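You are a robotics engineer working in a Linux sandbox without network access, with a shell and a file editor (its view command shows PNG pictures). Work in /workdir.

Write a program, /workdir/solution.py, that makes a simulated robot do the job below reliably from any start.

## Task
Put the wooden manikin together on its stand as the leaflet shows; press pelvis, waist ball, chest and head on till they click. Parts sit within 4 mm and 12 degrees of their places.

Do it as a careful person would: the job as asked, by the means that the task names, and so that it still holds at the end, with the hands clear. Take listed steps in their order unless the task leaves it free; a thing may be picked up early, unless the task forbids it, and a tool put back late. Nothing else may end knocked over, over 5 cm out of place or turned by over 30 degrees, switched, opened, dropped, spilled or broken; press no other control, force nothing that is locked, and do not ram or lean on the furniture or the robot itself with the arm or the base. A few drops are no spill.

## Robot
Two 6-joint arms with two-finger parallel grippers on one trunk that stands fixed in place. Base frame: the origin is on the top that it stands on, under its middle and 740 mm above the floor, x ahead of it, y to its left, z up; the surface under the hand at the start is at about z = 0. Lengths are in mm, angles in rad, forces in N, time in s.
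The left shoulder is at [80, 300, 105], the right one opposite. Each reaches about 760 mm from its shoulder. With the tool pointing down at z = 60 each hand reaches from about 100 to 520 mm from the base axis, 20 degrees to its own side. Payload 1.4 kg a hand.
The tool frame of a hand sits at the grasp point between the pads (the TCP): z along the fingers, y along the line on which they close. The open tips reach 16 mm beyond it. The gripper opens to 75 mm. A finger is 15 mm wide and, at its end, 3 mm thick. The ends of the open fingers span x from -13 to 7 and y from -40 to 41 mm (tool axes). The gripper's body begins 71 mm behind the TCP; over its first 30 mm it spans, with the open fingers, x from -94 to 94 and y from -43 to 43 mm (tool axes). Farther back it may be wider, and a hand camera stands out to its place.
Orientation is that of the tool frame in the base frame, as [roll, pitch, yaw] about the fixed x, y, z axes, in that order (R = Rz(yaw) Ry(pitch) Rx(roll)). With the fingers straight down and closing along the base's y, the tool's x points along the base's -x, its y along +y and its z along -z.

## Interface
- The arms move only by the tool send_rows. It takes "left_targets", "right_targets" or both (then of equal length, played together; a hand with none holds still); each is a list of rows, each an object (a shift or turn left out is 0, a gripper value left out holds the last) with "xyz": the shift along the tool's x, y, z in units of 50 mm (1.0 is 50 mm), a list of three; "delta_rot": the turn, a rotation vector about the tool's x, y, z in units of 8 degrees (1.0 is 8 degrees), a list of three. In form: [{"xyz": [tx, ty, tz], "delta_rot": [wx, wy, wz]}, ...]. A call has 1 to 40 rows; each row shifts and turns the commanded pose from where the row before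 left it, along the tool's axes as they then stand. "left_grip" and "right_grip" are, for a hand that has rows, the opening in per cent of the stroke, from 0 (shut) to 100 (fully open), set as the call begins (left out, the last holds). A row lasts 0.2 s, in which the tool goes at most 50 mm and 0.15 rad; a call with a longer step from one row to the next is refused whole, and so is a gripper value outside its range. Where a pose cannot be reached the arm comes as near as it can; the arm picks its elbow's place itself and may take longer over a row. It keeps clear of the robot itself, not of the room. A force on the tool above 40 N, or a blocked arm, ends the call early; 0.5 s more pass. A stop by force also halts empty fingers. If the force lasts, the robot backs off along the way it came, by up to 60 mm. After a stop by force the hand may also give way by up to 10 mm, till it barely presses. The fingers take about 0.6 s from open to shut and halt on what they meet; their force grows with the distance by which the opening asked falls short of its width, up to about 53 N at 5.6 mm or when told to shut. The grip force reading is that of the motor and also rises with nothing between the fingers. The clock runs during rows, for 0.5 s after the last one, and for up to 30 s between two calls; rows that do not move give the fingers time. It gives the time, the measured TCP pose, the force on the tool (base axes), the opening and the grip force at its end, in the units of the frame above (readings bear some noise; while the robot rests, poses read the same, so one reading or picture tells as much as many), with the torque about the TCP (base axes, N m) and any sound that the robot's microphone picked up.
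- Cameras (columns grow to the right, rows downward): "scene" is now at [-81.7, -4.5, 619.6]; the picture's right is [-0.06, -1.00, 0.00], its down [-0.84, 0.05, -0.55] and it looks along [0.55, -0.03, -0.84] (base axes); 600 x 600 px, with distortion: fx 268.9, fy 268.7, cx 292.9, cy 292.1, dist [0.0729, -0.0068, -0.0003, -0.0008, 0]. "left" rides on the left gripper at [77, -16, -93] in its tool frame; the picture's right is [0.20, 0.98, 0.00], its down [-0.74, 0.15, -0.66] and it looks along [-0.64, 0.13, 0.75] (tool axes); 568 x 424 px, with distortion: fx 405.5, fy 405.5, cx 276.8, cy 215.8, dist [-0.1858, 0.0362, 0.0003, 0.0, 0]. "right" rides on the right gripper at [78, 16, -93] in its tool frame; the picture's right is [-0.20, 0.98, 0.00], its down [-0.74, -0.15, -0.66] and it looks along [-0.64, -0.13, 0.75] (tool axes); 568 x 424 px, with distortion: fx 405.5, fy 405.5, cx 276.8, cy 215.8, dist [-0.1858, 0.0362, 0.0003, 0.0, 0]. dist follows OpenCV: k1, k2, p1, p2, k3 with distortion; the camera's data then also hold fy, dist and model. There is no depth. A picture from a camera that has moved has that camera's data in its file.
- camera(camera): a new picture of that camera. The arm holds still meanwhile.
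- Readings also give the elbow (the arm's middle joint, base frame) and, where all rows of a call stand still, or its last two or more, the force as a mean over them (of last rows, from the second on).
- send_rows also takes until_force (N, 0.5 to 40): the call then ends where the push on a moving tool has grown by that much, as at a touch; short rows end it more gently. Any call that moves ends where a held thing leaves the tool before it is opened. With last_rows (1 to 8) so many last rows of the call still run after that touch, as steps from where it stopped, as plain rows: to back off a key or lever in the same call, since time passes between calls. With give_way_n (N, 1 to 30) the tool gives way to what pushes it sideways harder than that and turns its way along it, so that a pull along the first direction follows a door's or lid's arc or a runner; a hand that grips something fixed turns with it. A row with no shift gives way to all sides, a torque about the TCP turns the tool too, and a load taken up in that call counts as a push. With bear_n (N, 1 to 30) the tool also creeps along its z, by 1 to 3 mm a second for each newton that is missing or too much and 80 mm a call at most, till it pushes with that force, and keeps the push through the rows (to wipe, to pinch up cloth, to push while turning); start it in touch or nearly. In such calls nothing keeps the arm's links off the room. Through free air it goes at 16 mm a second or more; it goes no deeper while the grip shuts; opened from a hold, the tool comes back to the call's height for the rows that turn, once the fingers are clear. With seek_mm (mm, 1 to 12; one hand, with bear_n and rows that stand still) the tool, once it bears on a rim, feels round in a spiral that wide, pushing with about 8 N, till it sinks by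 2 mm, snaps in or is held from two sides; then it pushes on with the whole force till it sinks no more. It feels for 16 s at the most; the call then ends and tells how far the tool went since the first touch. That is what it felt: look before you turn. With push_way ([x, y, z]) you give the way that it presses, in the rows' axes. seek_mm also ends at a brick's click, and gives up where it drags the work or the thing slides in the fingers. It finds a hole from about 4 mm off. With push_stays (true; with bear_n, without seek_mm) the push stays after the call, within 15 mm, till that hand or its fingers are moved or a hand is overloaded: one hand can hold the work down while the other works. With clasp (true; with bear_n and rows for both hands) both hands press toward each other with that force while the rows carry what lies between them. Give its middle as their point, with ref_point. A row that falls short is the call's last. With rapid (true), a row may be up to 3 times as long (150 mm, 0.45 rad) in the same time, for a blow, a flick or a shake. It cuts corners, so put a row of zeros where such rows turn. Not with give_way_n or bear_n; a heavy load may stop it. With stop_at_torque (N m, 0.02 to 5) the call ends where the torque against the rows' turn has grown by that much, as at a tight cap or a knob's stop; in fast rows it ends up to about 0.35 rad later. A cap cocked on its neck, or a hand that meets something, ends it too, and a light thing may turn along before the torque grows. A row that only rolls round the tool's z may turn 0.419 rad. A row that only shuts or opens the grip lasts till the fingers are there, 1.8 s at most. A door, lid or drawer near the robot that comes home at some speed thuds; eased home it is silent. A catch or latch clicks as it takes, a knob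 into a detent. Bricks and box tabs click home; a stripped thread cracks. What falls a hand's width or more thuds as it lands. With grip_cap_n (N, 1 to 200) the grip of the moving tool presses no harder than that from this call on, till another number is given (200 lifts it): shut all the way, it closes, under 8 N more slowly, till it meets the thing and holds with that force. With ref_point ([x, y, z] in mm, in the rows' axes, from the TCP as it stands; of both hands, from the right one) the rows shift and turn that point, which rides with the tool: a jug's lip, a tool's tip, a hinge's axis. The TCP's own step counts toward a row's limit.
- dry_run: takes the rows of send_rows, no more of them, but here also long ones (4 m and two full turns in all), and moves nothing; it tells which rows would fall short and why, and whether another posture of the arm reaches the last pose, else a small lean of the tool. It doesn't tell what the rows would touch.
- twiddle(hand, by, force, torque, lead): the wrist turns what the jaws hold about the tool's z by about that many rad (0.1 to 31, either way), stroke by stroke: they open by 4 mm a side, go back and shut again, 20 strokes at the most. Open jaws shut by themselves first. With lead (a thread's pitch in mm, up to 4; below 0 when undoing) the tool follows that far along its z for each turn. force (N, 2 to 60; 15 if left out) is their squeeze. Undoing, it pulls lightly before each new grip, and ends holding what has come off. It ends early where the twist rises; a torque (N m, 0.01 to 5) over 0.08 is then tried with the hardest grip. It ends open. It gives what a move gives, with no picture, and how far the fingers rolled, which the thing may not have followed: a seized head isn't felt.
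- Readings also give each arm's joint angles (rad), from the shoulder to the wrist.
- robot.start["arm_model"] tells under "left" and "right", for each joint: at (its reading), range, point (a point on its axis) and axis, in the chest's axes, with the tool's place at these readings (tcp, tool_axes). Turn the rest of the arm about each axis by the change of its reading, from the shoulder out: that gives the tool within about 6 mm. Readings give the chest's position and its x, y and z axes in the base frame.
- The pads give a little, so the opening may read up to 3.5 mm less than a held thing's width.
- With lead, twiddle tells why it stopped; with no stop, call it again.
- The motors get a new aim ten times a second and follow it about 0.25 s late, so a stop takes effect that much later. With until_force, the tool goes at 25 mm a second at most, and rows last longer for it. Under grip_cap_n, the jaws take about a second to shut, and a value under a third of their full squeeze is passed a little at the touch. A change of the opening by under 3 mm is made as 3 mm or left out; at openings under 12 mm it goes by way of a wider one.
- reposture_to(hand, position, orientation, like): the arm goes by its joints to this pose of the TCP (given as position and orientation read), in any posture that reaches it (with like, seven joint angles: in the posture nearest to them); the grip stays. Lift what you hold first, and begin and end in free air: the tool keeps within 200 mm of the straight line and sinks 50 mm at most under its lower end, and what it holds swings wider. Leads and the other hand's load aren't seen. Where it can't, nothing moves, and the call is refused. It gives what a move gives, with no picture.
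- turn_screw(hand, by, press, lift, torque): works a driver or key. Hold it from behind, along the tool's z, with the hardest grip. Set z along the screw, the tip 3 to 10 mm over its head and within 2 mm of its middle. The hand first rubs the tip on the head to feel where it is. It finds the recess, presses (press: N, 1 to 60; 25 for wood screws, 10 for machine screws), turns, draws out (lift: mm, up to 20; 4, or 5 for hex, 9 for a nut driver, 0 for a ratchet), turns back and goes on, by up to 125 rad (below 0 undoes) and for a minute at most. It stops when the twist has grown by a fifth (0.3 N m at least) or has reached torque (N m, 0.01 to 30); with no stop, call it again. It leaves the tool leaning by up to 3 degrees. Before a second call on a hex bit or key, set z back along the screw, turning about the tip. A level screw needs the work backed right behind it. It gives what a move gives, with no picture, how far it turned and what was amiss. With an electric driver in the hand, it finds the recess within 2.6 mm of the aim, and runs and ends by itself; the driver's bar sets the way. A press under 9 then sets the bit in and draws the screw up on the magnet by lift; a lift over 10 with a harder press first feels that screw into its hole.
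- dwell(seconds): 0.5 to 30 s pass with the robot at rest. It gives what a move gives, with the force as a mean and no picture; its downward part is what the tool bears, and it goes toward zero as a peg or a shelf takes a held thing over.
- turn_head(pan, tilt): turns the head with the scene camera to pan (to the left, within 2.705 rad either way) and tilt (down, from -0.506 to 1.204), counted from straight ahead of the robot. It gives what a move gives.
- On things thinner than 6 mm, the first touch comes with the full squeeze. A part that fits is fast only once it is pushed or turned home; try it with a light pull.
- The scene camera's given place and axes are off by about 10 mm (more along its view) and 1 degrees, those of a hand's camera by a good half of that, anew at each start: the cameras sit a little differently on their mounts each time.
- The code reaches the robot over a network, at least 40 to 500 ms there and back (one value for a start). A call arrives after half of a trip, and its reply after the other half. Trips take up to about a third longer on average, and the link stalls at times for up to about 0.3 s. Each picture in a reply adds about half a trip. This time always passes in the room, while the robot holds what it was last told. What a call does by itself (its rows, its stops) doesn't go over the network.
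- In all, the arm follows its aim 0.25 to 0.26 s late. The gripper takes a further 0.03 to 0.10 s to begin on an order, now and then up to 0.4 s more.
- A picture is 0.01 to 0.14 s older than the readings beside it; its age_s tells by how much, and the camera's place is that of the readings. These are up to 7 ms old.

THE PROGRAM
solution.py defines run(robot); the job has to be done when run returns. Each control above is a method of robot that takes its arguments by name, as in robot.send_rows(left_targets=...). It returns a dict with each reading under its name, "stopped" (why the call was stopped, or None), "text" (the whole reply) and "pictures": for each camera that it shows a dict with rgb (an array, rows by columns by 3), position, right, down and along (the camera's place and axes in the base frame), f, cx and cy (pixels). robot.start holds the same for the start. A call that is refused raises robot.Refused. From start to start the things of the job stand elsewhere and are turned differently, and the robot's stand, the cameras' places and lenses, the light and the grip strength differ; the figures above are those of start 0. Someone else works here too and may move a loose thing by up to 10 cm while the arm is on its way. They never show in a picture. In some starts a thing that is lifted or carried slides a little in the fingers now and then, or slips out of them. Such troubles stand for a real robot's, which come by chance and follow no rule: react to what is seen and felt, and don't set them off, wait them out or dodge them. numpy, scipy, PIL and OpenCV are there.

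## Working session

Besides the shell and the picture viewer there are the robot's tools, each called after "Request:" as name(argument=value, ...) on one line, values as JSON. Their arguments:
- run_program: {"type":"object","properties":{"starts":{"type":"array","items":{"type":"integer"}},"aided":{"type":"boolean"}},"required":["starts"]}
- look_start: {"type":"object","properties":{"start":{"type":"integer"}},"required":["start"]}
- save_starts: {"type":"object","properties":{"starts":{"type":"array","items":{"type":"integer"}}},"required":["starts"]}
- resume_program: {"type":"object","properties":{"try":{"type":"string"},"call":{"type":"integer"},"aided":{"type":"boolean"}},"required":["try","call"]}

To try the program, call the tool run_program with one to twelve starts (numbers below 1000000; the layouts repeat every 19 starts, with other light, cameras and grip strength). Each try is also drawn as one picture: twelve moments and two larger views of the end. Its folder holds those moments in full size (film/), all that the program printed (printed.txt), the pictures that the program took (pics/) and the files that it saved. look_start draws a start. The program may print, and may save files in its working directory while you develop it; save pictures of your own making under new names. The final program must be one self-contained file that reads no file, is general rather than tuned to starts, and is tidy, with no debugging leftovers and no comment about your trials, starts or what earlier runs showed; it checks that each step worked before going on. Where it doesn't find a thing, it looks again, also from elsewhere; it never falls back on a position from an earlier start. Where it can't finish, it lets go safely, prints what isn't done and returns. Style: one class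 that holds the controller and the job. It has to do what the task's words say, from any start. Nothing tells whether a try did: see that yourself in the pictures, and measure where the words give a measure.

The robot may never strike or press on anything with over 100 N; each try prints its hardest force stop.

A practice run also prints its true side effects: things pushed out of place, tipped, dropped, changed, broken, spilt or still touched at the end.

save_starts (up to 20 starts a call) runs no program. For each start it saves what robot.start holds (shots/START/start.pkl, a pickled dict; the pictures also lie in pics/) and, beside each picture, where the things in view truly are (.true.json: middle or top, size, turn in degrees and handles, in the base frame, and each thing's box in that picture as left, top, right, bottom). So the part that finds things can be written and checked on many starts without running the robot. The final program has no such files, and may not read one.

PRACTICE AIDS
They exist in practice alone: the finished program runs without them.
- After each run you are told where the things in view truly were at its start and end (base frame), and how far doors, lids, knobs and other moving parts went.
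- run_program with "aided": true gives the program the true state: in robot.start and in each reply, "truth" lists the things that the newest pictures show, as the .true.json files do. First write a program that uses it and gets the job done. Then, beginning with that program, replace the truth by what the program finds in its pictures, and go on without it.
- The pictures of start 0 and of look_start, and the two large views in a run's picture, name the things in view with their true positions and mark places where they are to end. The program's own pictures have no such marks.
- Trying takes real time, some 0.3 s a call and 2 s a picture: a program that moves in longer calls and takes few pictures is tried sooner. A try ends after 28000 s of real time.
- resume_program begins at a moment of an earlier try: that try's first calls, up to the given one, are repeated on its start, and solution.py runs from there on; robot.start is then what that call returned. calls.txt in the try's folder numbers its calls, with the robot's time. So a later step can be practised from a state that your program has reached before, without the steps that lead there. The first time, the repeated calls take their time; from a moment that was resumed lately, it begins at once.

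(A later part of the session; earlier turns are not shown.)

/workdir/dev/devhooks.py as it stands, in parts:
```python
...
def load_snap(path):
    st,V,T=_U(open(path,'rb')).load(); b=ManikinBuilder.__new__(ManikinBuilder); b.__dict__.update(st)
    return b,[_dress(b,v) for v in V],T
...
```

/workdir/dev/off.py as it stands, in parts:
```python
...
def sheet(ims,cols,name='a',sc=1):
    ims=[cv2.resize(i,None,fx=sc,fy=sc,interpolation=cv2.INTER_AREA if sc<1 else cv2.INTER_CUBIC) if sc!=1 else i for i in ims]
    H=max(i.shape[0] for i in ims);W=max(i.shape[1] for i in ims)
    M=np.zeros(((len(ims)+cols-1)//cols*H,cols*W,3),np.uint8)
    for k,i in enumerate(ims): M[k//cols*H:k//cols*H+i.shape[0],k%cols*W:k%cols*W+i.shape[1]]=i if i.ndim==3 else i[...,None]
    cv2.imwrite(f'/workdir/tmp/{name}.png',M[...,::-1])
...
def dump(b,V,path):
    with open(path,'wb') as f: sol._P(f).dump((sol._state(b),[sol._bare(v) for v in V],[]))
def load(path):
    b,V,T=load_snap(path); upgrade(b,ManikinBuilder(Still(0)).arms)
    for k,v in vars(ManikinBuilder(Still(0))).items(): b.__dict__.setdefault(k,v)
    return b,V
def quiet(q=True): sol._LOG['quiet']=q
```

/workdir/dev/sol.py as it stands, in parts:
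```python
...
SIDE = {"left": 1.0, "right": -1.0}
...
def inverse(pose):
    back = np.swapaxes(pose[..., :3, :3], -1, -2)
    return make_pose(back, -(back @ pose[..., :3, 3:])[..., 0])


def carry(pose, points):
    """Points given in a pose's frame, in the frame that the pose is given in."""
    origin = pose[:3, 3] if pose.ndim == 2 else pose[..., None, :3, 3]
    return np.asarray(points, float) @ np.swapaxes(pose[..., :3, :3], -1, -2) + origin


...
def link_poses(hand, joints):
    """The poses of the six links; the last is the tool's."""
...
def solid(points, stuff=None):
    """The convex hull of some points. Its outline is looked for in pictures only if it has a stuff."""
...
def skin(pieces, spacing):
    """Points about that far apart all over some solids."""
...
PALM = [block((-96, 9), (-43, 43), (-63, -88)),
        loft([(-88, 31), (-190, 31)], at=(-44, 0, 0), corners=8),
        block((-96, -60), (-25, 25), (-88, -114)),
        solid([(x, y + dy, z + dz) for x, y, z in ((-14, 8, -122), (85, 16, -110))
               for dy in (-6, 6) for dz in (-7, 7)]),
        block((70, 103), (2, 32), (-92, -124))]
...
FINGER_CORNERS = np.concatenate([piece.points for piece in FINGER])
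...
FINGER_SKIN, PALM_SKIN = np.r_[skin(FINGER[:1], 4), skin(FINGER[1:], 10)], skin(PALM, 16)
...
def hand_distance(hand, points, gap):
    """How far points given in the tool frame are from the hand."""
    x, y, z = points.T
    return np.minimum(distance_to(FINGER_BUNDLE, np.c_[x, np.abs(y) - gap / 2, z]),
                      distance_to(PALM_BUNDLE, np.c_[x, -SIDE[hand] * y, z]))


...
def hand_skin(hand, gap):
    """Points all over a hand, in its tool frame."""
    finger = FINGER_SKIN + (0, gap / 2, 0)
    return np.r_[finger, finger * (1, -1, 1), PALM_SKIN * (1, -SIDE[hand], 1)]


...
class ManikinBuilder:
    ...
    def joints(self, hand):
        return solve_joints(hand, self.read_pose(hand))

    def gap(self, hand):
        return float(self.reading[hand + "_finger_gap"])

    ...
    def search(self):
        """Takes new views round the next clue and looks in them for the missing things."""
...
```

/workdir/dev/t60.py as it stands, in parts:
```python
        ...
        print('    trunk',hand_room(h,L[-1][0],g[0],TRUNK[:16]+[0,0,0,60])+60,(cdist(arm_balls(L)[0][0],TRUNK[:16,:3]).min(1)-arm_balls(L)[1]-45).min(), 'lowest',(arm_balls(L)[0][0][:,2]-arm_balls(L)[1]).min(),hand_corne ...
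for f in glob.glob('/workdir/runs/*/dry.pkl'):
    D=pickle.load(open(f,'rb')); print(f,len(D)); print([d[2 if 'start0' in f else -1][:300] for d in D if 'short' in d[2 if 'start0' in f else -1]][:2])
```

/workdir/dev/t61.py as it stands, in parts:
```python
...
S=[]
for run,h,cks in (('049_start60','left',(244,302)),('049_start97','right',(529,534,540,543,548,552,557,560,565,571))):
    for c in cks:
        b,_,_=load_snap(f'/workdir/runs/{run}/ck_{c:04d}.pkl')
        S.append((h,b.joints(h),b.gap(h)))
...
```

View /workdir/tmp/a.png

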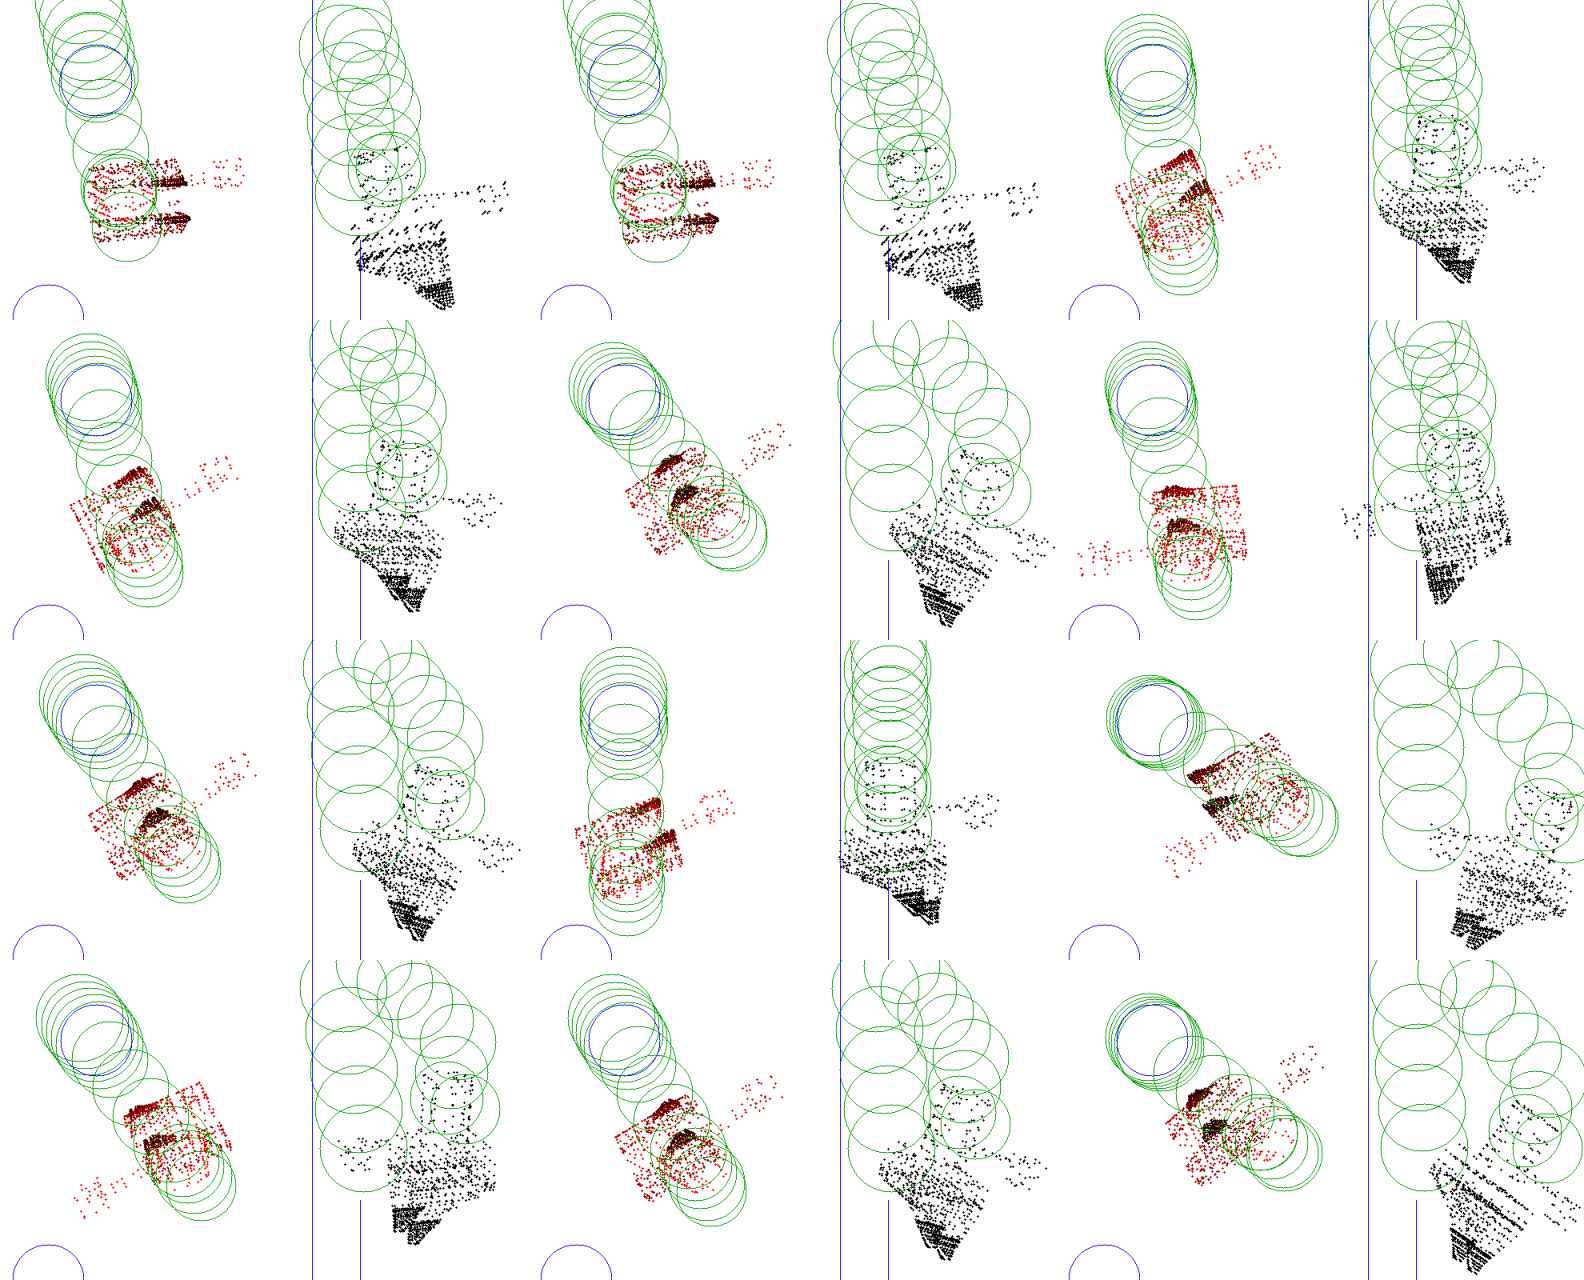

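View /workdir/runs/049_start97/film.png

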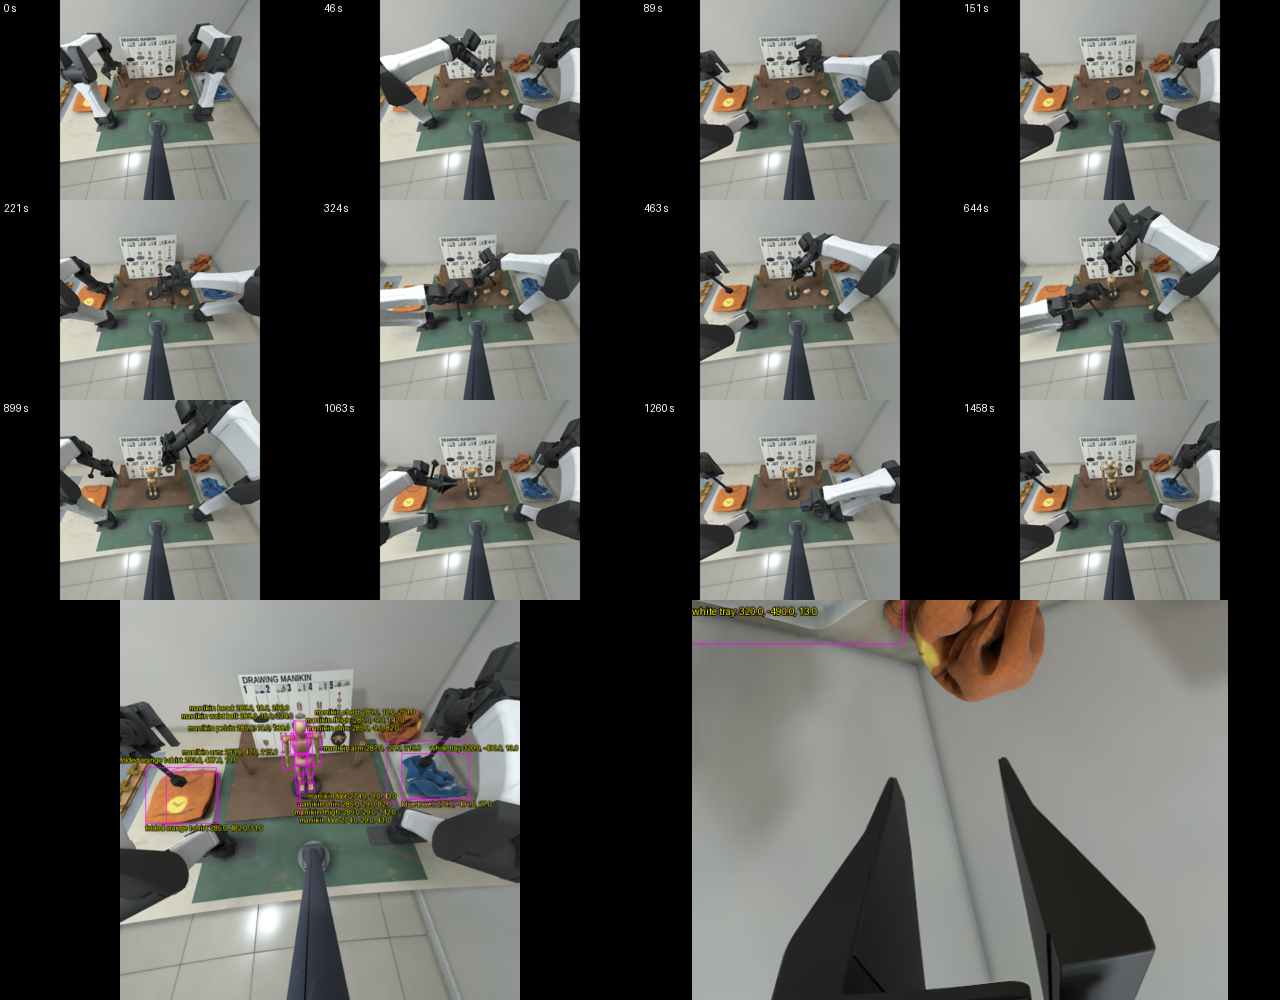

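```bash
cd /workdir/dev; cat > t62.py <<'E'
from off import *
import re
quiet()
np.set_printoptions(precision=1,suppress=True,linewidth=200)
EDGE=[];FREE=[]
for run,h,cks in (('049_start60','left',(244,302)),('049_start97','right',(529,534,540,543,548,552,557,560,565,571))):
    for c in cks:
        b,_,_=load_snap(f'/workdir/runs/{run}/ck_{c:04d}.pkl')
        EDGE.append((h,b.joints(h),b.gap(h),0))
for n,f in enumerate(sorted(glob.glob('/workdir/runs/*/dry.pkl'))):
    for d in pickle.load(open(f,'rb')):
        h,line,text,g=(d[0],d[1],d[2],75.) if n==0 else ('right',d[-2],d[-1],40.)
        m=re.search(r"\(row (\d+): ([^;]*); short by ([\d.]+) mm and ([\d.]+)",text)
        if not m: FREE+=[(h,q,g,n+1) for q in line[-1:-14:-4]]; continue
        k=int(m[1])-1
        if 'body' not in m[2] or k<1: continue
        P=link_poses(h,line[:k+1])[-1][:,:3,3]; s=np.r_[0,np.cumsum(np.linalg.norm(np.diff(P,axis=0),axis=1))]
        at=s[-1]-float(m[3]); q=np.array([np.interp(at,s,line[:k+1,j]) for j in range(6)])
        EDGE.append((h,q,g,n+1))
pickle.dump((EDGE,FREE),open('/workdir/tmp/guard.pkl','wb'))
print(np.bincount([e[3] for e in EDGE]),np.bincount([e[3] for e in FREE]))
# carve: where has the hand been while free
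def pts(S): return np.array([carry(link_poses(h,q)[-1],hand_skin(h,g))*(1,SIDE[h],1) for h,q,g,_ in S])
F=pts(FREE).reshape(-1,3); E=pts(EDGE)
A=np.r_[F,E.reshape(-1,3)]
ims=[]
for z in range(0,200,25):
    a=np.full((500,300,3),255,np.uint8)
    P=A[(A[:,2]>=z)&(A[:,2]<z+25)]; u=(P[:,0]+60).astype(int); v=(500-P[:,1]).astype(int); ok=(u>=0)&(u<300)&(v>=0)&(v<500)
    a[v[ok],u[ok]]=0
    cv2.circle(a,(120,200),57,(255,0,0),1); cv2.rectangle(a,(68,100),(140,304),(0,0,255)); cv2.putText(a,str(z),(5,20),0,0.6,(255,0,0),2); ims.append(a)
sheet(ims,4)
E
./r t62.py
```

```text
[ 12 120  59 307] [   0 1544  104   72]
```

View /workdir/tmp/a.png

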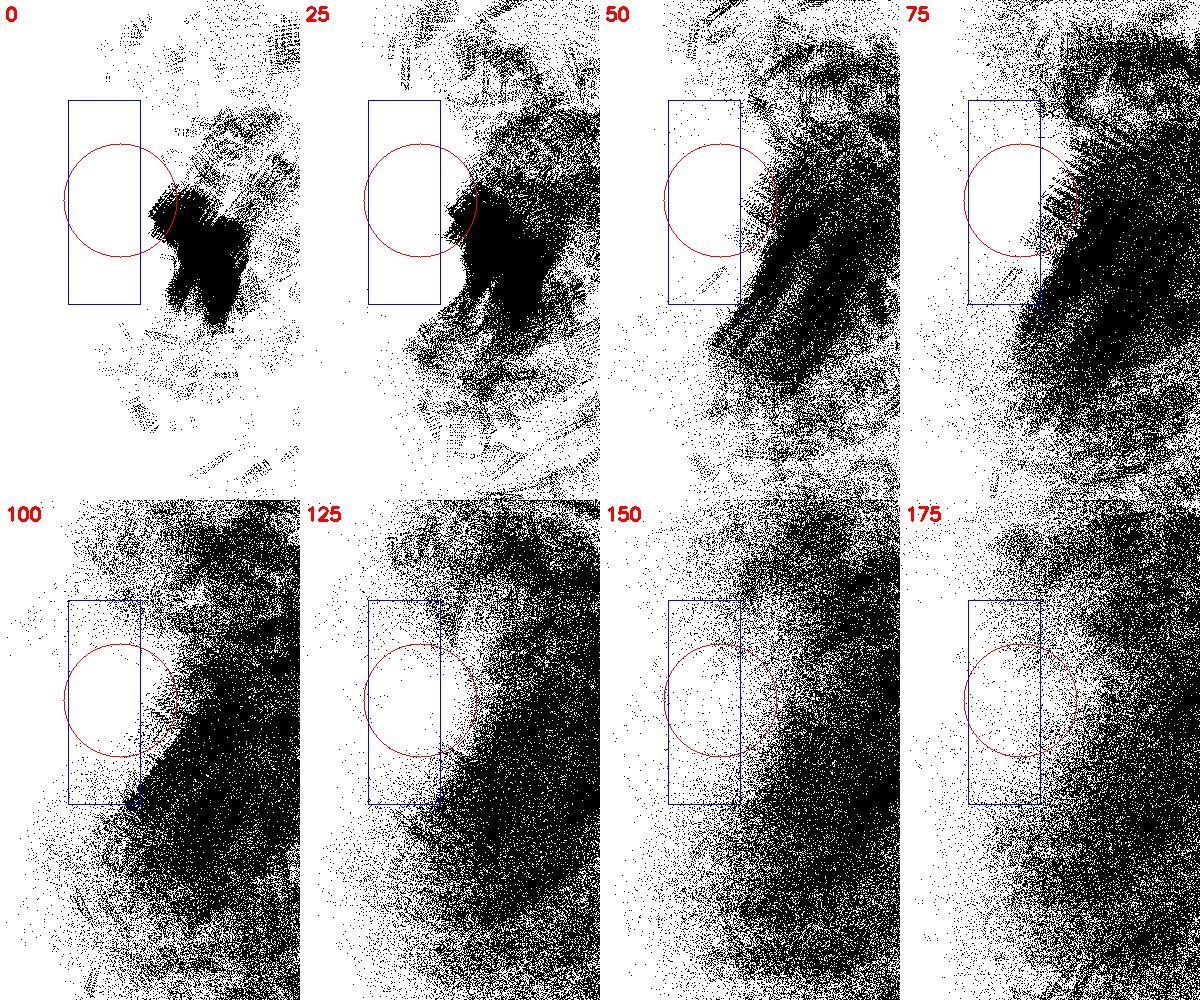

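```bash
cd /workdir/dev; cat > t63.py <<'E'
from off import *
from scipy.optimize import minimize
np.set_printoptions(precision=1,suppress=True,linewidth=200)
EDGE,FREE=pickle.load(open('/workdir/tmp/guard.pkl','rb'))
body=skin(PALM[:3],14)
hull=skin([solid(FINGER_CORNERS)],9)
def pts(S,mode):
    out=[]
    for h,q,g,_ in S:
        f=(hull if mode&1 else FINGER_SKIN[::3])+(0,(g if mode&2 else 75)/2,0)
        out.append(carry(link_poses(h,q)[-1],np.r_[f,f*(1,-1,1),body])*(1,SIDE[h],1))
    return np.array(out,np.float32)
def dbox(P,p):
    x1,w,h=p[:3]
    d=np.stack([np.maximum(P[...,0]-x1,20-P[...,0]),np.abs(P[...,1]-300)-w,P[...,2]-h],-1)
    return (np.linalg.norm(d.clip(0),axis=-1)+d.max(-1).clip(max=0)).min(1)-p[3]
src=np.array([e[3] for e in EDGE])
for mode in range(4):
    E=pts(EDGE,mode); F=pts(FREE,mode); F=F[dbox(F,(95,100,70,0))<45]
    def cost(p):
        e,f=dbox(E,p),dbox(F,p)
        w=np.where(src==0,8,1)
        return (w*np.log1p((e/2)**2)).sum()+np.log1p((f.clip(max=0)/2)**2).sum()*3
    r=min((minimize(cost,p,method='Nelder-Mead',options=dict(maxfev=250,xatol=0.3)) for p in ((90,100,60,10),(70,80,40,30))),key=lambda r:r.fun)
    e=dbox(E,r.x); print(mode,r.x,round(r.fun),e[:12],[np.percentile(e[src==k],[5,25,50,75,95]) for k in (1,2,3)],np.sort(dbox(F,r.x))[:8])
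E
./r t63.py
```

```text
0 [185.5 146.2 172.4 -82.6] 1408 [23.5 24.9 11.1  7.9 -0.1 28.6  0.5 21.2  0.   5.2  2.2 -0.2] [array([  2.5,  15.1,  42.1,  76.3, 170.8]), array([ -0.1,   0. ,   9.3,  28.2, 335.9]), array([-0.2,  0.1,  0.8,  2.9, 40.7])] [-0.2 -0.2 -0.2 -0.2 -0.2 -0.2 -0.2 -0.2]
1 [121.9 142.1 128.9 -47.3] 2184 [-1.   0.5  1.2 -0.6  5.2 -1.   3.5 -1.6 22.9 18.   3.5  9.1] [array([  4.6,  23.8,  45.7,  97.2, 142.3]), array([ -3.3,   4. ,  29.3,  51.2, 316.5]), array([-2.7, -0.2,  9.5, 23.7, 42.3])] [-3.6 -3.6 -3.6 -3.6 -3.5 -3.5 -3.4 -3.4]
2 [216.1 190.6 147.4 -97.9] 1366 [19.8 18.7 12.1  2.6 -0.2 21.   0.2 13.3  0.1  9.5 -0.2  0.2] [array([  0.2,  13.5,  38.5,  77.5, 142.6]), array([  0. ,   1.1,   9.6,  42.6, 315.2]), array([-0.2, -0.1,  0.2,  3.3, 32.9])] [-0.2 -0.2 -0.2 -0.2 -0.2 -0.2 -0.2 -0.2]
3 [ 97.8 105.2  69.1  -4.6] 2236 [ 7.7  8.9  1.2 -1.1  1.4  6.6 -0.   1.  11.2  8.2  0.7  2.5] [array([ -0.1,  15.9,  49.2, 105.8, 152.2]), array([ -4.4,   7.2,  26.9,  55.5, 332.1]), array([-2. ,  0.2,  7.9, 20.4, 48.5])] [-16.7 -15.  -12.7 -10.6 -10.1  -9.9  -9.7  -9.6]
```

```bash
cd /workdir/dev; cat > t64.py <<'E'
from off import *
quiet()
np.set_printoptions(precision=1,suppress=True,linewidth=200)
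EDGE,FREE=pickle.load(open('/workdir/tmp/guard.pkl','rb'))
b,_,_=load_snap('/workdir/runs/049_start97/ck_0580.pkl')
T=[('right',q,39.6,0) for q in b.arms['right'].tried]
src=np.array([e[3] for e in EDGE])
def d(S,P):
    return np.array([hand_distance(h,carry(inverse(link_poses(h,q)[-1]),P*(1,SIDE[h],1)),g) for h,q,g,_ in S])
G=np.array(list(product(range(20,130,10),range(170,400,10),range(0,140,10))),float)
E,F,D=d(EDGE,G),d(FREE,G),d(T,G)
A=np.r_[E,F]
r=np.sort(A,0)[3]          # largest ball that nearly no accepted pose enters
left=np.where(src==0,10.,1.); chosen=[]
for n in range(8):
    hit=(E-r<4)&(r>0); k=(left@hit).argmax(); chosen.append(k)
    print(G[k],round(r[k],1),[int((hit[:,k]&(left>0)&(src==s)).sum()) for s in range(4)],D[:,k]-r[k]); left=left*~hit[:,k]
print((D-r)[:,chosen].min(1), np.bincount(src[left>0]))
E
./r t64.py
```

```text
[100. 220.  50.] 3.9 [4, 5, 4, 63] [27.3 -5.  -4.7 -4.3 -5.6 -4.7 -5.3  7.4 -7.4 -4.7 -4.9 14.5]
[120. 260.  10.] 2.0 [0, 0, 0, 58] [17.9 28.  27.7 22.3 27.5 24.8 26.4 14.5 22.7 26.4 20.5  8.9]
[ 70. 200.  60.] 8.0 [4, 2, 1, 7] [ 40.5 -15.2 -13.6  12.3  -0.7   2.1 -16.1  35.   17.4  -1.4  20.6  41.9]
[ 90. 210.  50.] 5.9 [0, 1, 1, 26] [ 35.4 -12.  -11.2  -3.5 -10.   -8.1 -11.1  18.9   3.6  -9.5   2.6  25.6]
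[110. 240.  30.] 3.6 [1, 2, 1, 13] [18.1  9.1  7.5  5.1  6.5  6.   9.8 -1.   3.8  6.3  2.6 -4.1]
[110. 270.  10.] 0.5 [0, 0, 0, 25] [16.2 33.3 33.  29.5 32.3 30.9 32.7 23.3 29.1 31.3 26.2 19.4]
[ 80. 260. 130.] 3.5 [0, 6, 2, 5] [57.9 39.6 37.7 39.7 39.3 38.3 39.6 35.  37.2 38.2 40.1 36.1]
[110. 240.   0.] 13.2 [0, 0, 0, 13] [28.7  4.3  2.9 -0.6  9.5  1.   6.9 -1.4  4.6  0.9 -3.2 -5.3]
[ 16.2 -15.2 -13.6  -4.3 -10.   -8.1 -16.1  -1.4  -7.4  -9.5  -4.9  -5.3] [  3 104  50  97]
```

```bash
cd /workdir/dev; cat > t65.py <<'E'
from off import *
quiet()
np.set_printoptions(precision=1,suppress=True,linewidth=200)
EDGE,FREE=pickle.load(open('/workdir/tmp/guard.pkl','rb'))
b,_,_=load_snap('/workdir/runs/049_start97/ck_0580.pkl')
T=[('right',q,39.6,0) for q in b.arms['right'].tried]
b,_,_=load_snap('/workdir/runs/049_start60/ck_0305.pkl')
T+=[('left',q,41,0) for q in b.arms['left'].tried]
src=np.array([e[3] for e in EDGE])
def prep(S): return [(h,inverse(link_poses(h,q)[-1]),g) for h,q,g,_ in S]
def d(S,P): return np.array([hand_distance(h,carry(t,P*(1,SIDE[h],1)),g).min() for h,t,g in S])
E,F,T=prep(EDGE),prep(FREE),prep(T)
P0=np.array(list(product((30,60,90),(205,395),(55,))),float)
keep=d(E,P0)<40; E=[e for e,k in zip(E,keep) if k]; src=src[keep]; F=[f for f,k in zip(F,d(F,P0)<40) if k]
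res=[]
for x1,w,h in product((85,92,100),(85,92,100,108),(45,55,65)):
    P=np.array(list(product(np.linspace(120-x1,x1,4),(300-w,300+w),(h,))),float)
    e,f=d(E,P),d(F,P); r=np.sort(np.r_[e,f])[4]
    res.append(((np.where(src==0,10,1)*(e<r+6)).sum(),x1,w,h,r,e[src==0]-r,d(T,P)-r))
for r in sorted(res,key=lambda r:-r[0])[:5]: print(*r)
E
./r t65.py; cat t50.py; cat t30.py; cat par.sh
```

```text
83 92 100 55 -3.6615639 [13.9 14.2 12.3 11.4 17.3 11.6 16.4  5.9 31.9 18.5 15.5 21.7] [43.8 -3.5 -0.8  6.8  7.1  6.2 -2.5 32.5 14.6  5.7 13.2 40.7 11.6 25.9  8.3 37.6]
83 92 100 65 -5.902643 [12.1 12.9  7.8  7.6 16.  13.2 13.   9.1 35.6 19.5 13.1 22. ] [37.9 -1.7 -0.2  5.6  5.9  5.  -3.2 31.3 15.6  4.6 13.6 41.1 11.3 22.1 12.5 39.3]
82 85 108 65 -6.394018 [ 6.3  7.4 14.2 14.7 25.1  6.8 21.5  5.1 46.  28.7 20.4 31.9] [44.4  0.1  1.4 14.1 10.3  8.6  1.6 41.8 22.1  9.  22.8 51.2  4.7 18.7  5.7 32.3]
74 92 108 65 -9.457314 [ 9.3 10.3 17.1 13.4 22.   9.5 18.5  9.  43.  25.4 17.5 28.6] [41.2  3.8  5.4 14.  15.8 15.4  5.8 39.  22.3 13.8 20.2 49.   7.6 21.4  8.1 34.9]
70 100 100 65 -10.758674 [17.7 17.1 14.9 11.2 13.8 19.8 14.5 10.8 33.5 17.  13.5 19.6] [39.   2.1  3.5 13.8 12.9 13.2  2.2 31.9 15.  12.2 15.6 40.  16.1 26.8 16.6 43.8]
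from t30 import *
quiet(False)
for p in ['/workdir/tmp/lay_2.pkl','/workdir/runs/044_start21/ck_0056.pkl','/workdir/runs/044_start2/ck_0056.pkl']:
  for alone in (1,2):
    b,_=load(p); b.furnish(); b.chance=np.random.default_rng(alone)
    for s in b.seats[:-1]: seat_it(b,s,next(t for t in b.things if t.kind is s.kind))
    t=next(t for t in b.things if t.kind is HEAD); t0=time.time()
    p_=b.plan_push(t); print(time.time()-t0)
    if p_:
        q=b.joints_for(p_.hand,p_.tools); print(p_.hand,p_.stroke,carry(p_.tools[0],UP*16),p_.tools[0,:3,2],np.degrees(q[0]).round(),own_room(p_.hand,b.links(p_.hand,q),np.zeros(4)),middle_of(t))
"""dry planning of a whole job"""
from off import *
quiet(); cv2.setNumThreads(1)
def seat_it(b,s,t): s.pose=seat_on_stand(s); b.things.remove(t); b.figure.kind=figure_kind(b.seats)
def step(b):
    empty=[s for s in b.seats if s.pose is None]; seats=[s for s in empty if s.kind is empty[0].kind]; got=[]
    b.pick=got.append
    try: b.take_next(seats[0].kind,[b.seat_pose(s) for s in seats])
    finally: del b.pick
    p=got[0]
    if p.purpose=="put down": g=p.thing.goal; p.thing.pose=upright(g,b.floor(g[:3,3])) if g[2,2]>0.9 else g; p.thing.stopovers+=1
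    else:
        q=p if p.purpose=='fit' else p.then; G=Record(poses=q.grasp[None],widths=np.array([q.width]),fit=True)
        seat_it(b,min(seats,key=lambda s:b.grasp_costs(q.hand,s.kind,b.seat_pose(s),FITTING,balls=b.obstacles(p.thing),grasps=G).min()),p.thing)
    return p
def dry(b):
    out=[]
    while any(s.pose is None for s in b.seats):
        try:
            p=step(b)
            out.append(f"{p.thing.kind.name[:2]}{p.hand[0].upper()}{p.cost:.0f}{'*'*(p.manner.slack>0)}{dict(f='',p='>',h='=')[p.purpose[0]]}")
            if p.thing.stopovers>4: raise Setback
        except Setback as e:
            s=next(s for s in b.seats if s.pose is None); t=next(t for t in b.things if t.kind is s.kind)
            out.append(f'!!{s.kind.name}{(middle_of(t)-b.figure.pose[:3,3])[:2].round()}'); seat_it(b,s,t)
    return out
if __name__=='__main__':
  for n in [int(a) for a in sys.argv[1].split(',')]:
    b,_=load(f'/workdir/tmp/lay_{n}.pkl'); t0=time.time(); out=dry(b)
    print(n,len(out),round(time.time()-t0),'s',' '.join(out),flush=True)
#!/bin/bash
export OMP_NUM_THREADS=1 OPENBLAS_NUM_THREADS=1 PYTHONPATH=/workdir/dev:$PYTHONPATH
s=$1; shift
python3 $s ${A:-0,2,4,6,8,10,12,14,16,18} "$@" > /workdir/tmp/o0.txt 2>&1 &
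python3 $s ${B:-1,3,5,7,9,11,13,15,17} "$@" > /workdir/tmp/o1.txt 2>&1; wait
cat /workdir/tmp/o[01].txt | sed 's/np.float64//g; s/np.float32//g; s/array//g' | sort -s -n -k1,1 | cut -c1-${W:-330}
```

```bash
cd /workdir/dev; cp -r src ../tmp/src_bak10; cat src/60_seeing.py
```

```text
    # ------------------------------------------------------------ seeing

    def shoot(self, hand, spread=FIXED_VIEW):
        """A new view from a hand's camera."""
        for holder, arm in self.arms.items():
            if arm.held:
                arm.held.pose = self.tool(holder) @ arm.grasp
        view = self.make_view(hand, self.robot.camera(camera=hand)["pictures"][hand], spread)
        if self.arms[hand].mount is not None:
            view.pose = view.prior = self.expected_camera(view)[0]
            self.develop(view)
        return view

    def make_view(self, hand, picture, spread):
        rgb, filled = straighten(picture)
        axes = Rotation.from_matrix(np.array([picture[way] for way in ("right", "down", "along")]).T).as_matrix()
        given, other = make_pose(axes, picture["position"]), OTHER[hand]
        return Record(hand=hand, rgb=rgb, filled=filled, given=given, pose=given, prior=given, spread=spread,
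                      play=self.arms[hand].play, read_tool=self.read_pose(hand), gap=self.gap(hand),
                      other_hand=hand_screens(other, self.tool(other), self.gap(other), PALM))

    def develop(self, view):
        """Adds the maps that outlines are looked for in, and marks what the hand itself leaves open."""
        rgb = view.rgb.astype(np.float32) / self.arms[view.hand].white
        view.tones = np.dstack([cv2.GaussianBlur(rgb, (0, 0), 0.7) @ TONE_MIX.T, woodiness(rgb)])
        view.usable = cv2.erode(view.filled.astype(np.float32), np.ones((7, 7)))
        own_hand = hand_screens(view.hand, inverse(self.mount(view.hand)), view.gap)
        view.open = view.usable * (1 - covered_by(np.eye(4), [row[:2] for row in own_hand], 4))

    def mount(self, hand):
        """Where the camera truly is in the tool's frame."""
        arm = self.arms[hand]
        return arm.mount @ make_pose(turn(arm.errors[3:6]), arm.errors[:3])

    def expected_camera(self, view):
        arm = self.arms[view.hand]
        joints = solve_joints(view.hand, view.given @ inverse(arm.mount))
        return true_camera(view.hand, joints, view.play, arm.errors, arm.mount)

    def screens(self, view):
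        """All that may hide something in a view."""
        rows = hand_screens(view.hand, view.pose @ inverse(self.mount(view.hand)), view.gap) + view.other_hand
        return gather_screens(rows + [(piece, thing.pose, 0.7, thing) for thing in self.things
                                      if thing.pose is not None for piece in thing.kind.pieces])

    def camera_equations(self, views, tracks, tolerance):
        """What the joint readings say about the views' poses. With tracks, the arms' errors are found anew."""
        if tracks is None:
            weight = np.concatenate([view.spread for view in views]) ** -2.0
            return np.diag(weight), -weight * np.concatenate([deviation(view.pose, view.prior) for view in views])
        expected = [self.expected_camera(view) for view in views]
        change = np.concatenate([np.kron([view.hand == hand for hand in HANDS], by_errors)
                                 for view, (_, by_errors) in zip(views, expected)])
        off = np.concatenate([deviation(view.pose, pose) for view, (pose, _) in zip(views, expected)])
        off += change @ np.concatenate([self.arms[hand].errors for hand in HANDS])
        gain = np.tile(ERROR_SPREAD, 2)[:, None] ** 2 * change.T
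        weight = np.linalg.inv(np.diag(np.tile(SURVEY_VIEW, len(views)) ** 2) + change @ gain)
        for hand, errors in zip(HANDS, (gain @ weight @ off).reshape(2, -1)):
            self.arms[hand].errors = errors
        firmness, pull, miss = track_equations(np.array([view.pose for view in views]), tracks, tolerance)
        self.last_cal = miss, off @ weight @ off / len(off)  #D
        return firmness + weight, -pull - weight @ off

    def fit(self, views, things, reaches, tracks=None):
        """Moves things and views from where they are expected till the outlines lie on the pictures' edges.

        There is a round for each reach (in pixels). Afterwards a thing's support tells what share of its
        outline was found.
        """
        for moving in [*things, *views]:
            moving.pose = moving.prior
        first = 6 * len(things)
        size = first + 6 * len(views)
        screens, edges = [self.screens(view) for view in views if things], {}
        for number, reach in enumerate(reaches):
            terms = []
            for (i, view), (j, thing) in product(enumerate(views), enumerate(things)):
                if number == 0 or reach != reaches[number - 1] and (i, j) in edges:
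                    edges[i, j] = visible_edges(view, thing, screens[i], max(EDGE_SPACING, reach))
                    if len(edges[i, j].points) < 4:
                        del edges[i, j]
                if (i, j) in edges:
                    terms.append((np.r_[6 * j:6 * j + 6, first + 6 * i:first + 6 * i + 6],
                                  measure_edges(view, thing, edges[i, j], reach), edges[i, j]))
            known, drawn = np.zeros((size, size)), np.zeros(size)
            known[first:, first:], drawn[first:] = self.camera_equations(views, tracks, 0.6 * reach)
            for j, thing in enumerate(things):
                known[6 * j:6 * j + 6, 6 * j:6 * j + 6] = thing.firmness
                drawn[6 * j:6 * j + 6] = -thing.firmness @ deviation(thing.pose, thing.prior)
            step = np.zeros(size)
            for _ in range(3):
                firmness, pull = known.copy(), drawn.copy()
                for place, change, edge in terms:
                    left = (edge.miss - change @ step[place]) / (0.7 * reach)
                    weight = edge.sure / (1 + left ** 2) ** 2 / max(0.8, 0.6 * reach) ** 2
                    firmness[np.ix_(place, place)] += change.T * weight @ change
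                    pull[place] += change.T @ (weight * edge.miss)
                step = np.linalg.solve(firmness, pull)
            for moving, part in zip([*things, *views], step.reshape(-1, 6)):
                moving.pose = nudge(moving.pose, part)
        for j, thing in enumerate(things):
            mine = [edge for (_, k), edge in edges.items() if k == j]
            thing.seen = sum(len(edge.miss) for edge in mine)
            found = sum((edge.sure * np.exp(-0.5 * (edge.miss / 1.2) ** 2)).sum() for edge in mine)
            thing.support = found / (thing.seen + 10)
        for view in views if tracks else ():
            view.prior = view.pose

    def refit(self, views, things, guesses, enough=CERTAIN):
        """Fits things with the first of them starting from each of some poses in turn, and keeps the best outcome."""
        outcomes = []
        for guess in guesses:
            things[0].prior = guess
            self.fit(views, things, [10, 6, 4, 2.5, 1.5, 1.5])
            favour = 0 if outcomes else 0.02 + 3 / (things[0].seen + 10)
            outcomes.append((things[0].support + favour, [vars(each).copy() for each in things + views]))
            if things[0].support > enough:
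                break
        if len(outcomes)>1: log('    guesses',np.array([o[0] for o in outcomes]))  #D
        for each, state in zip(things + views, max(outcomes, key=lambda outcome: outcome[0])[1]):
            vars(each).update(state)

    def recheck(self, views, thing):
        """Fits a thing anew. A loose one counts as missing if the views show that it is gone."""
        loose = not self.holder(thing)
        stands = loose and thing.pose[2, 2] > 0.997 and thing.kind is not ARM
        pose = upright(thing.pose, thing.pose[2, 3]) if stands else thing.pose
        free = loose and self.on_table(thing)
        if free:
            expect(thing, (1.8, 1.0, 0.015 if stands else 0.05, 0.1), pose)
        else:
            expect(thing, (0.6, 0.8, 0.012, 0.02) if loose else (1.8, 1.8, 0.05, 0.1), pose)
        self.refit(views, [thing], [pose, *shift(about(2, np.arange(6 * free) * np.pi / 3)[..., 0] * 7) @ pose], FOUND + 0.05)
        log('recheck',thing.kind.name,deviation(thing.pose,pose)*[1,1,1,57,57,57],thing.support,thing.seen); self.snap('re',views[:2],[thing])  #D
        if thing.seen < 25 or thing.support < STILL_THERE:
            thing.pose = pose
        if loose and thing.seen >= 25 and thing.support < (GONE if thing.faint else STILL_THERE):
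            self.lose(thing)

    def emptied_seats(self, views):
        """The filled seats on which some views that are fitted to the figure show no part, less those that a click locks."""
        figure, filled = self.figure, [seat for seat in self.seats if seat.pose is not None]
        parts = [expect(make_thing(seat.kind, figure.pose @ seat.pose), (3, 1, 0.05, 0.05)) for seat in filled]
        things, self.things = self.things, [thing for thing in self.things if thing is not figure] + parts
        self.fit([Record(**{**vars(view), "prior": view.pose}) for view in views], parts, [10, 6, 4, 2.5, 1.5])
        self.things = things
        log('  seats',[(s.name,p.seen,round(float(p.support),2)) for s,p in zip(filled,parts) if p.seen>20 and p.support<0.3]); self.last_seats=[(s.name,p.seen,p.support) for s,p in zip(filled,parts)]  #D
        return [seat for number, (seat, part) in enumerate(zip(filled, parts)) if part.seen > 50 and part.support < GONE
                and (seat.kind is ARM or not any(later.fast and later.kind.tight for later in filled[number:]))]

    def check_figure(self, views):
        """Counts the parts that have come off the figure as missing again."""
        for seat in self.emptied_seats(views)[::-1]:
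            seat.fast = False
            if not any(above.under is seat and above.pose is not None for above in self.seats):
                self.things.append(make_thing(seat.kind, self.figure.pose @ seat.pose))
                self.lose(self.things[-1])
                seat.pose = None
                self.figure.kind = figure_kind(self.seats)

    def lose(self, thing, fallen=False):
        """Counts a thing as missing. It is to be looked for where it last rested, and on the table under it."""
        thing.haunt = thing.haunt if fallen else thing.pose
        rest, below = carry(thing.haunt, thing.kind.middle), middle_of(thing) * (1, 1, 0)
        if thing is self.figure or np.linalg.norm(rest - below) < 60:
            self.clues[:0] = [below]
        else:
            self.clues[:0] = [below, rest] if fallen else [rest, below]
        thing.pose, self.searched = None, []

    # ------------------------------------------------------------ finding the kit

    def survey(self):
        """Views of the table and the leaflet from high above, with each hand in turn."""
        views = []
        for hand in HANDS:
            for joints in SURVEY[hand]:
                with suppress(Setback):
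                    self.travel(hand, joints, rest=3)
                    views.append(self.shoot(hand))
            self.travel(hand, PARK)
        return views

    def calibrate(self, views):
        """Finds the errors of both arms and cameras from the spots that the views share. Gives those spots."""
        for hand, arm in self.arms.items():
            mine = [view for view in views if view.hand == hand]
            mounts = np.array([inverse(view.read_tool) @ view.given for view in mine])
            arm.mount = make_pose(Rotation.from_matrix(mounts[:, :3, :3]).mean().as_matrix(), mounts[:, :3, 3].mean(0))
            arm.white = white_of(mine)
        tracks = feature_tracks(views)
        self.fit(views, [], [100] * 3 + [30] * 2 + [12] * 2 + [5] * 2 + [2.5] * 2 + [1.5] * 3, tracks)
        for view in views:
            self.develop(view)
        log('calib',len(tracks.view),self.last_cal)  #D
        return tracks

    def find_kit(self, views, tracks):
        """Finds the posts with the hanging arms and the stand, and levels the calibration by them."""
        xs, ys, masks = np.arange(150, 600, 4.0), np.arange(-520, 440, 4.0), [view.open for view in views]
        columns = wood_volume(views, masks, make_grid(xs, ys, np.arange(30, 135, 10.0))).mean(2)
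        best = 0.0
        for yaw in np.arange(-0.3, 0.31, 0.02):
            offsets = np.outer([229, -229, 256, -256], about(2, yaw)[:2, 1]) / 4
            both = sum(np.sqrt(ndimage.shift(columns, -offset, order=1) + 0.01) for offset in offsets)
            if both.max() > best:
                i, j = np.unravel_index(both.argmax(), both.shape)
                best, between = both.max(), make_pose(about(2, yaw), (xs[i], ys[j], BOARD_TOP))
        posts = [make_thing(POST, between @ make_pose(about(2, half), (0, y, 0))) for y, half in ((229, 0), (-229, np.pi))]
        hanging = [make_thing(ARM, post.pose @ shift(UP * POST.height) @ ARM_DROOP) for post in posts]
        stand = make_thing(STAND, make_pose(between[:3, :3], find_disc(views, carry(between, (-90, 0, 0)))))
        self.things = [stand, *posts, *hanging]
        self.fit(views, [expect(thing, (10, 10, 0.03, 0.05)) for thing in self.things], [12, 12, 8, 8, 5, 3, 2])
        log('kit',[(t.kind.name,t.pose[:3,3],round(t.support,2)) for t in self.things])  #D
        for thing in (stand, *posts):
            expect(thing, (20, 0.1, 0.001, 0.1), upright(thing.pose, BOARD_TOP))
        for thing in hanging:
            expect(thing, (20, 20, 0.1, 0.1))
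        self.fit(views, self.things, [4, 3, 3, 2, 1.5, 1.5], tracks)
        log('kit',self.last_cal,[(t.kind.name,t.pose[:3,3],round(t.support,2)) for t in self.things])  #D
        for hand in HANDS: log(self.arms[hand].errors*np.r_[1,1,1,[57.3]*9,1,1,1,57.3,57.3])  #D
        if min(thing.support for thing in self.things) < STILL_THERE:
            raise Setback("the stand and the posts are not made out")
        self.figure = stand
        left, right = (post.pose[:2, 3] for post in posts)
        self.board = make_pose(about(2, np.arctan2(*((left - right) * (-1, 1)))), (*(left + right) / 2, 0)) @ shift((35, -5, 0))

    def furnish(self):
        """Covers trunk, leaflet, pins, walls and whatever may stand to the sides of the kit with balls."""
        y, z = np.mgrid[-LEAFLET_HALF:LEAFLET_HALF + 1:20, 0:LEAFLET_TOP:16].reshape(2, -1)
        balls = [as_balls(np.c_[LEAFLET_FOOT + LEAFLET_LEAN * z + 12, y, z], 18),
                 as_balls(np.pad(BOARD_PINS, (0, 1))[:-1] + UP * (BOARD_TOP + 3), 2)]
        for wall in (np.mgrid[-480:280:70, -720:-719, 30:600:70], np.mgrid[345:346, -650:660:70, 30:500:70]):
            balls.append(as_balls(wall.reshape(3, -1).T, 70))
        ys = np.concatenate([carry(inverse(self.board) @ thing.pose, thing.kind.rough_skin)[:, 1] for thing in self.things
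                             if thing.pose is not None])
        for side, (beyond, radius) in product((1, -1), ((22, 22), (52, 22), (70, 40), (125, 40), (180, 40))):
            edge, x = max(BOARD_HALF[1] + 50, (side * ys).max() + 3), np.arange(-280, 120, 0.8 * radius)
            balls.append(as_balls(np.c_[x, 0 * x + side * (edge + beyond), 0 * x + radius], radius))
        balls = np.concatenate(balls)
        self.furniture = np.r_[TRUNK, np.c_[carry(self.board, balls[:, :3]), balls[:, 3]]]

    def missing(self):
        return [thing for thing in self.things if thing.pose is None]

    def missing_kinds(self):
        return list({thing.kind.name: thing.kind for thing in self.missing()}.values())

    def find_loose(self, views, middle, half):
        """Looks for the missing things on a patch of the table. Gives the places of wood that was not made out."""
        grid = make_grid(*(np.arange(a, b, VOXEL) for a, b in zip((*middle - half, 1), (*middle + half, 90))))
        places, z = grid[:, :, :1], grid[0, 0, :, 2]
        x, y, _ = np.moveaxis(carry(inverse(self.board), places), -1, 0)
        alive = (z > self.floor(places) + 2) & ((np.abs(y) > LEAFLET_HALF) | (x < LEAFLET_FOOT + LEAFLET_LEAN * z - 12))
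        likely = np.interp(np.abs(y[..., 0]), BOARD_HALF[1] + np.array([60, 110]), (1, 0.2))
        volume, masks = np.zeros(alive.shape, np.float32), [view.open for view in views]
        unclear, explained = [], [thing for thing in self.things if thing.pose is not None]
        for _ in range(25):
            if explained:
                placed = [(piece, thing.pose) for thing in explained for piece in thing.kind.pieces if piece.stuff != "black"]
                masks = [mask * (1 - covered_by(view.prior, placed, 3)) for view, mask in zip(views, masks)]
                volume[alive] = wood_volume(views, masks, grid[alive])
                alive, explained = volume > 0.1, []
            mass = ndimage.gaussian_filter(np.maximum(volume - 0.4, 0).sum(2), 2) * likely
            if mass.max() < 0.3 or not self.missing():
                break
            spot = grid[np.unravel_index(mass.argmax(), mass.shape)][0]
            best = self.identify(nearest_views(views, spot + UP * 20, 7), self.guess_poses(volume, grid[0, 0, 0], spot))
            log('  blob',spot[:2],float(mass.max()),best.kind.name,float(best.support),best.seen)  #D
            if best.support > FOUND:
                explained = [next(thing for thing in self.missing() if thing.kind is best.kind)]
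                explained[0].pose = best.pose
            else:
                likely *= np.linalg.norm(grid[:, :, 0] - spot, axis=-1) > (20 if best.support > DOUBTFUL else 35)
                unclear += [spot] * int(best.support > DOUBTFUL)
        return unclear

    def search(self):
        """Takes new views round the next clue and looks in them for the missing things."""
        def is_near(pose, distance):
            return pose is not None and np.linalg.norm(pose[:2, 3] - spot[:2]) < distance

        spot, views = self.clues.pop(0), []
        self.searched.append(spot[:2])
        for _ in range(6):
            with suppress(Setback):
                hand, joints = self.plan_viewing(np.r_[spot[:2], max(spot[2], 30)], views)
                self.travel(hand, joints, rest=3)
                views.append(self.shoot(hand, LOOSE_VIEW))
        log('search',spot,len(views)); self.keep_survey(views,f"search{_LOG['calls']}")  #D
        if len(views) < 3:
            return
        if self.figure.pose is None:
            self.find_figure(views, spot)
        elif is_near(self.figure.pose, 160):
            self.recheck(views, self.figure)
        if self.figure.pose is None:
            return
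        self.check_figure(views)
        for thing in self.things:
            if thing.kind.rests and is_near(thing.pose, 130) and not self.holder(thing):
                self.recheck(views, thing)
        missed = [thing for thing in self.missing() if is_near(thing.haunt, 130)]
        for thing in missed:
            self.find_at_haunt(views, thing)
        unclear = self.find_loose(views, spot[:2], np.array([140, 140]))
        for thing in missed:
            thing.faint = thing.pose is not None and np.linalg.norm(deviation(thing.pose, thing.haunt)[:3]) < 3
        self.clues[:0] = [place for place in unclear if cdist([place[:2]], self.searched).min() > 50][:1]

    def find_at_haunt(self, views, thing):
        """Looks for a missing thing where it last rested. On a peg or a socket it may have been left askew."""
        expect(thing, (3, 3, 0.1, 0.1), thing.haunt)
        perched = not self.on_table(thing)
        steps = self.chance.normal((0, 0, 6, 0, 0, 0), (2.5, 2.5, 3, 0.1, 0.1, 0.1), (40 * perched, 6))
        self.refit(views, [thing], [thing.haunt, *(nudge(thing.haunt, step) for step in steps)])
        self.refit(views, [thing], [thing.pose])
        log('  haunt',thing.kind.name,thing.support,thing.seen,deviation(thing.pose,thing.haunt)*[1,1,1,57,57,57])  #D
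        if thing.support < (FOUND - 0.08 if perched else CERTAIN):
            thing.pose = None

    def find_figure(self, views, near):
        figure = expect(self.figure, (4, 0.5, 0.003, 0.15), shift(find_disc(views, near)))
        self.refit(views, [figure], figure.pose @ make_pose(about(2, np.radians([0, 15, -15, 30, -30, 50, -50, 70, -70]))))
        log('figure',figure.pose[:3,3],figure.support)  #D
        if figure.support < STILL_THERE:
            figure.pose = None

    def identify(self, views, guesses):
        """The best of some guesses, or a better thing at its place in any way that it can rest."""
        best = self.best_fit(views, guesses)
        place = np.r_[middle_of(best)[:2], self.floor(middle_of(best), 0)]
        kinds = [] if best.support < DOUBTFUL else [best.kind] if best.support > CERTAIN else self.missing_kinds()
        return self.best_fit(views, [best] + [make_thing(kind, resting(kind, rotation, place)) for kind in kinds
                                              for rest in kind.rests for rotation in headings(kind, rest, 12)])

    def best_fit(self, views, guesses):
        """Of some things that are guessed to rest at about the same place, the one that fits best."""
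        def evidence(thing):
            points = carry(thing.pose, thing.kind.rough_skin)
            sunk, afloat = -(points[:, 2] - self.floor(points, -4)).min(), (points[:, 2] - self.floor(points)).min()
            thing.support -= 0.05 * max(sunk - 2, afloat - 4, 0)
            return (thing.support - 0.45) * thing.seen if thing.support > 0.45 else thing.support - 1

        for thing in guesses:
            self.fit(views, [expect(thing, (5, 2, 0.1, 0.3))], [8, 5, 3])
        guesses = sorted(guesses, key=evidence)[-4:]
        for thing in guesses:
            self.fit(views, [expect(thing, (5, 3, 0.2, 0.3))], [5, 3, 2, 1.5])
        return max(guesses, key=evidence)

    def guess_poses(self, volume, origin, spot):
        """Things of the missing kinds in the resting poses near a spot that best fill a volume of wood."""
        places = spot + np.c_[np.mgrid[-7:8, -7:8].reshape(2, -1).T * VOXEL, np.zeros(225)]
        places[:, 2] = self.floor(places, 0)
        guesses = []
        for kind in self.missing_kinds():
            core = kind.core[::len(kind.core) // 120 + 1]
            for rest in kind.rests:
                scored = []
                for rotation in headings(kind, rest, 24):
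                    offset = -np.r_[(core @ rotation.T)[:, :2].mean(0), (kind.points @ rotation[2]).min()]
                    cells = (places[:, None] + core @ rotation.T + offset - origin) / VOXEL
                    filling = ndimage.map_coordinates(volume, cells.transpose(2, 0, 1), order=0).mean(1)
                    scored.append((filling.max(), make_pose(rotation, places[filling.argmax()] + offset)))
                scored.sort(key=lambda row: -row[0])
                turned = [row for row in scored if np.linalg.norm(deviation(row[1], scored[0][1])[3:]) > 1.25]
                guesses += [((filling - 0.3) * len(kind.core) ** 0.3, make_thing(kind, pose))
                            for filling, pose in scored[:1] + turned[:1]]
        return [thing for _, thing in sorted(guesses, key=lambda row: -row[0])[:12]]
```

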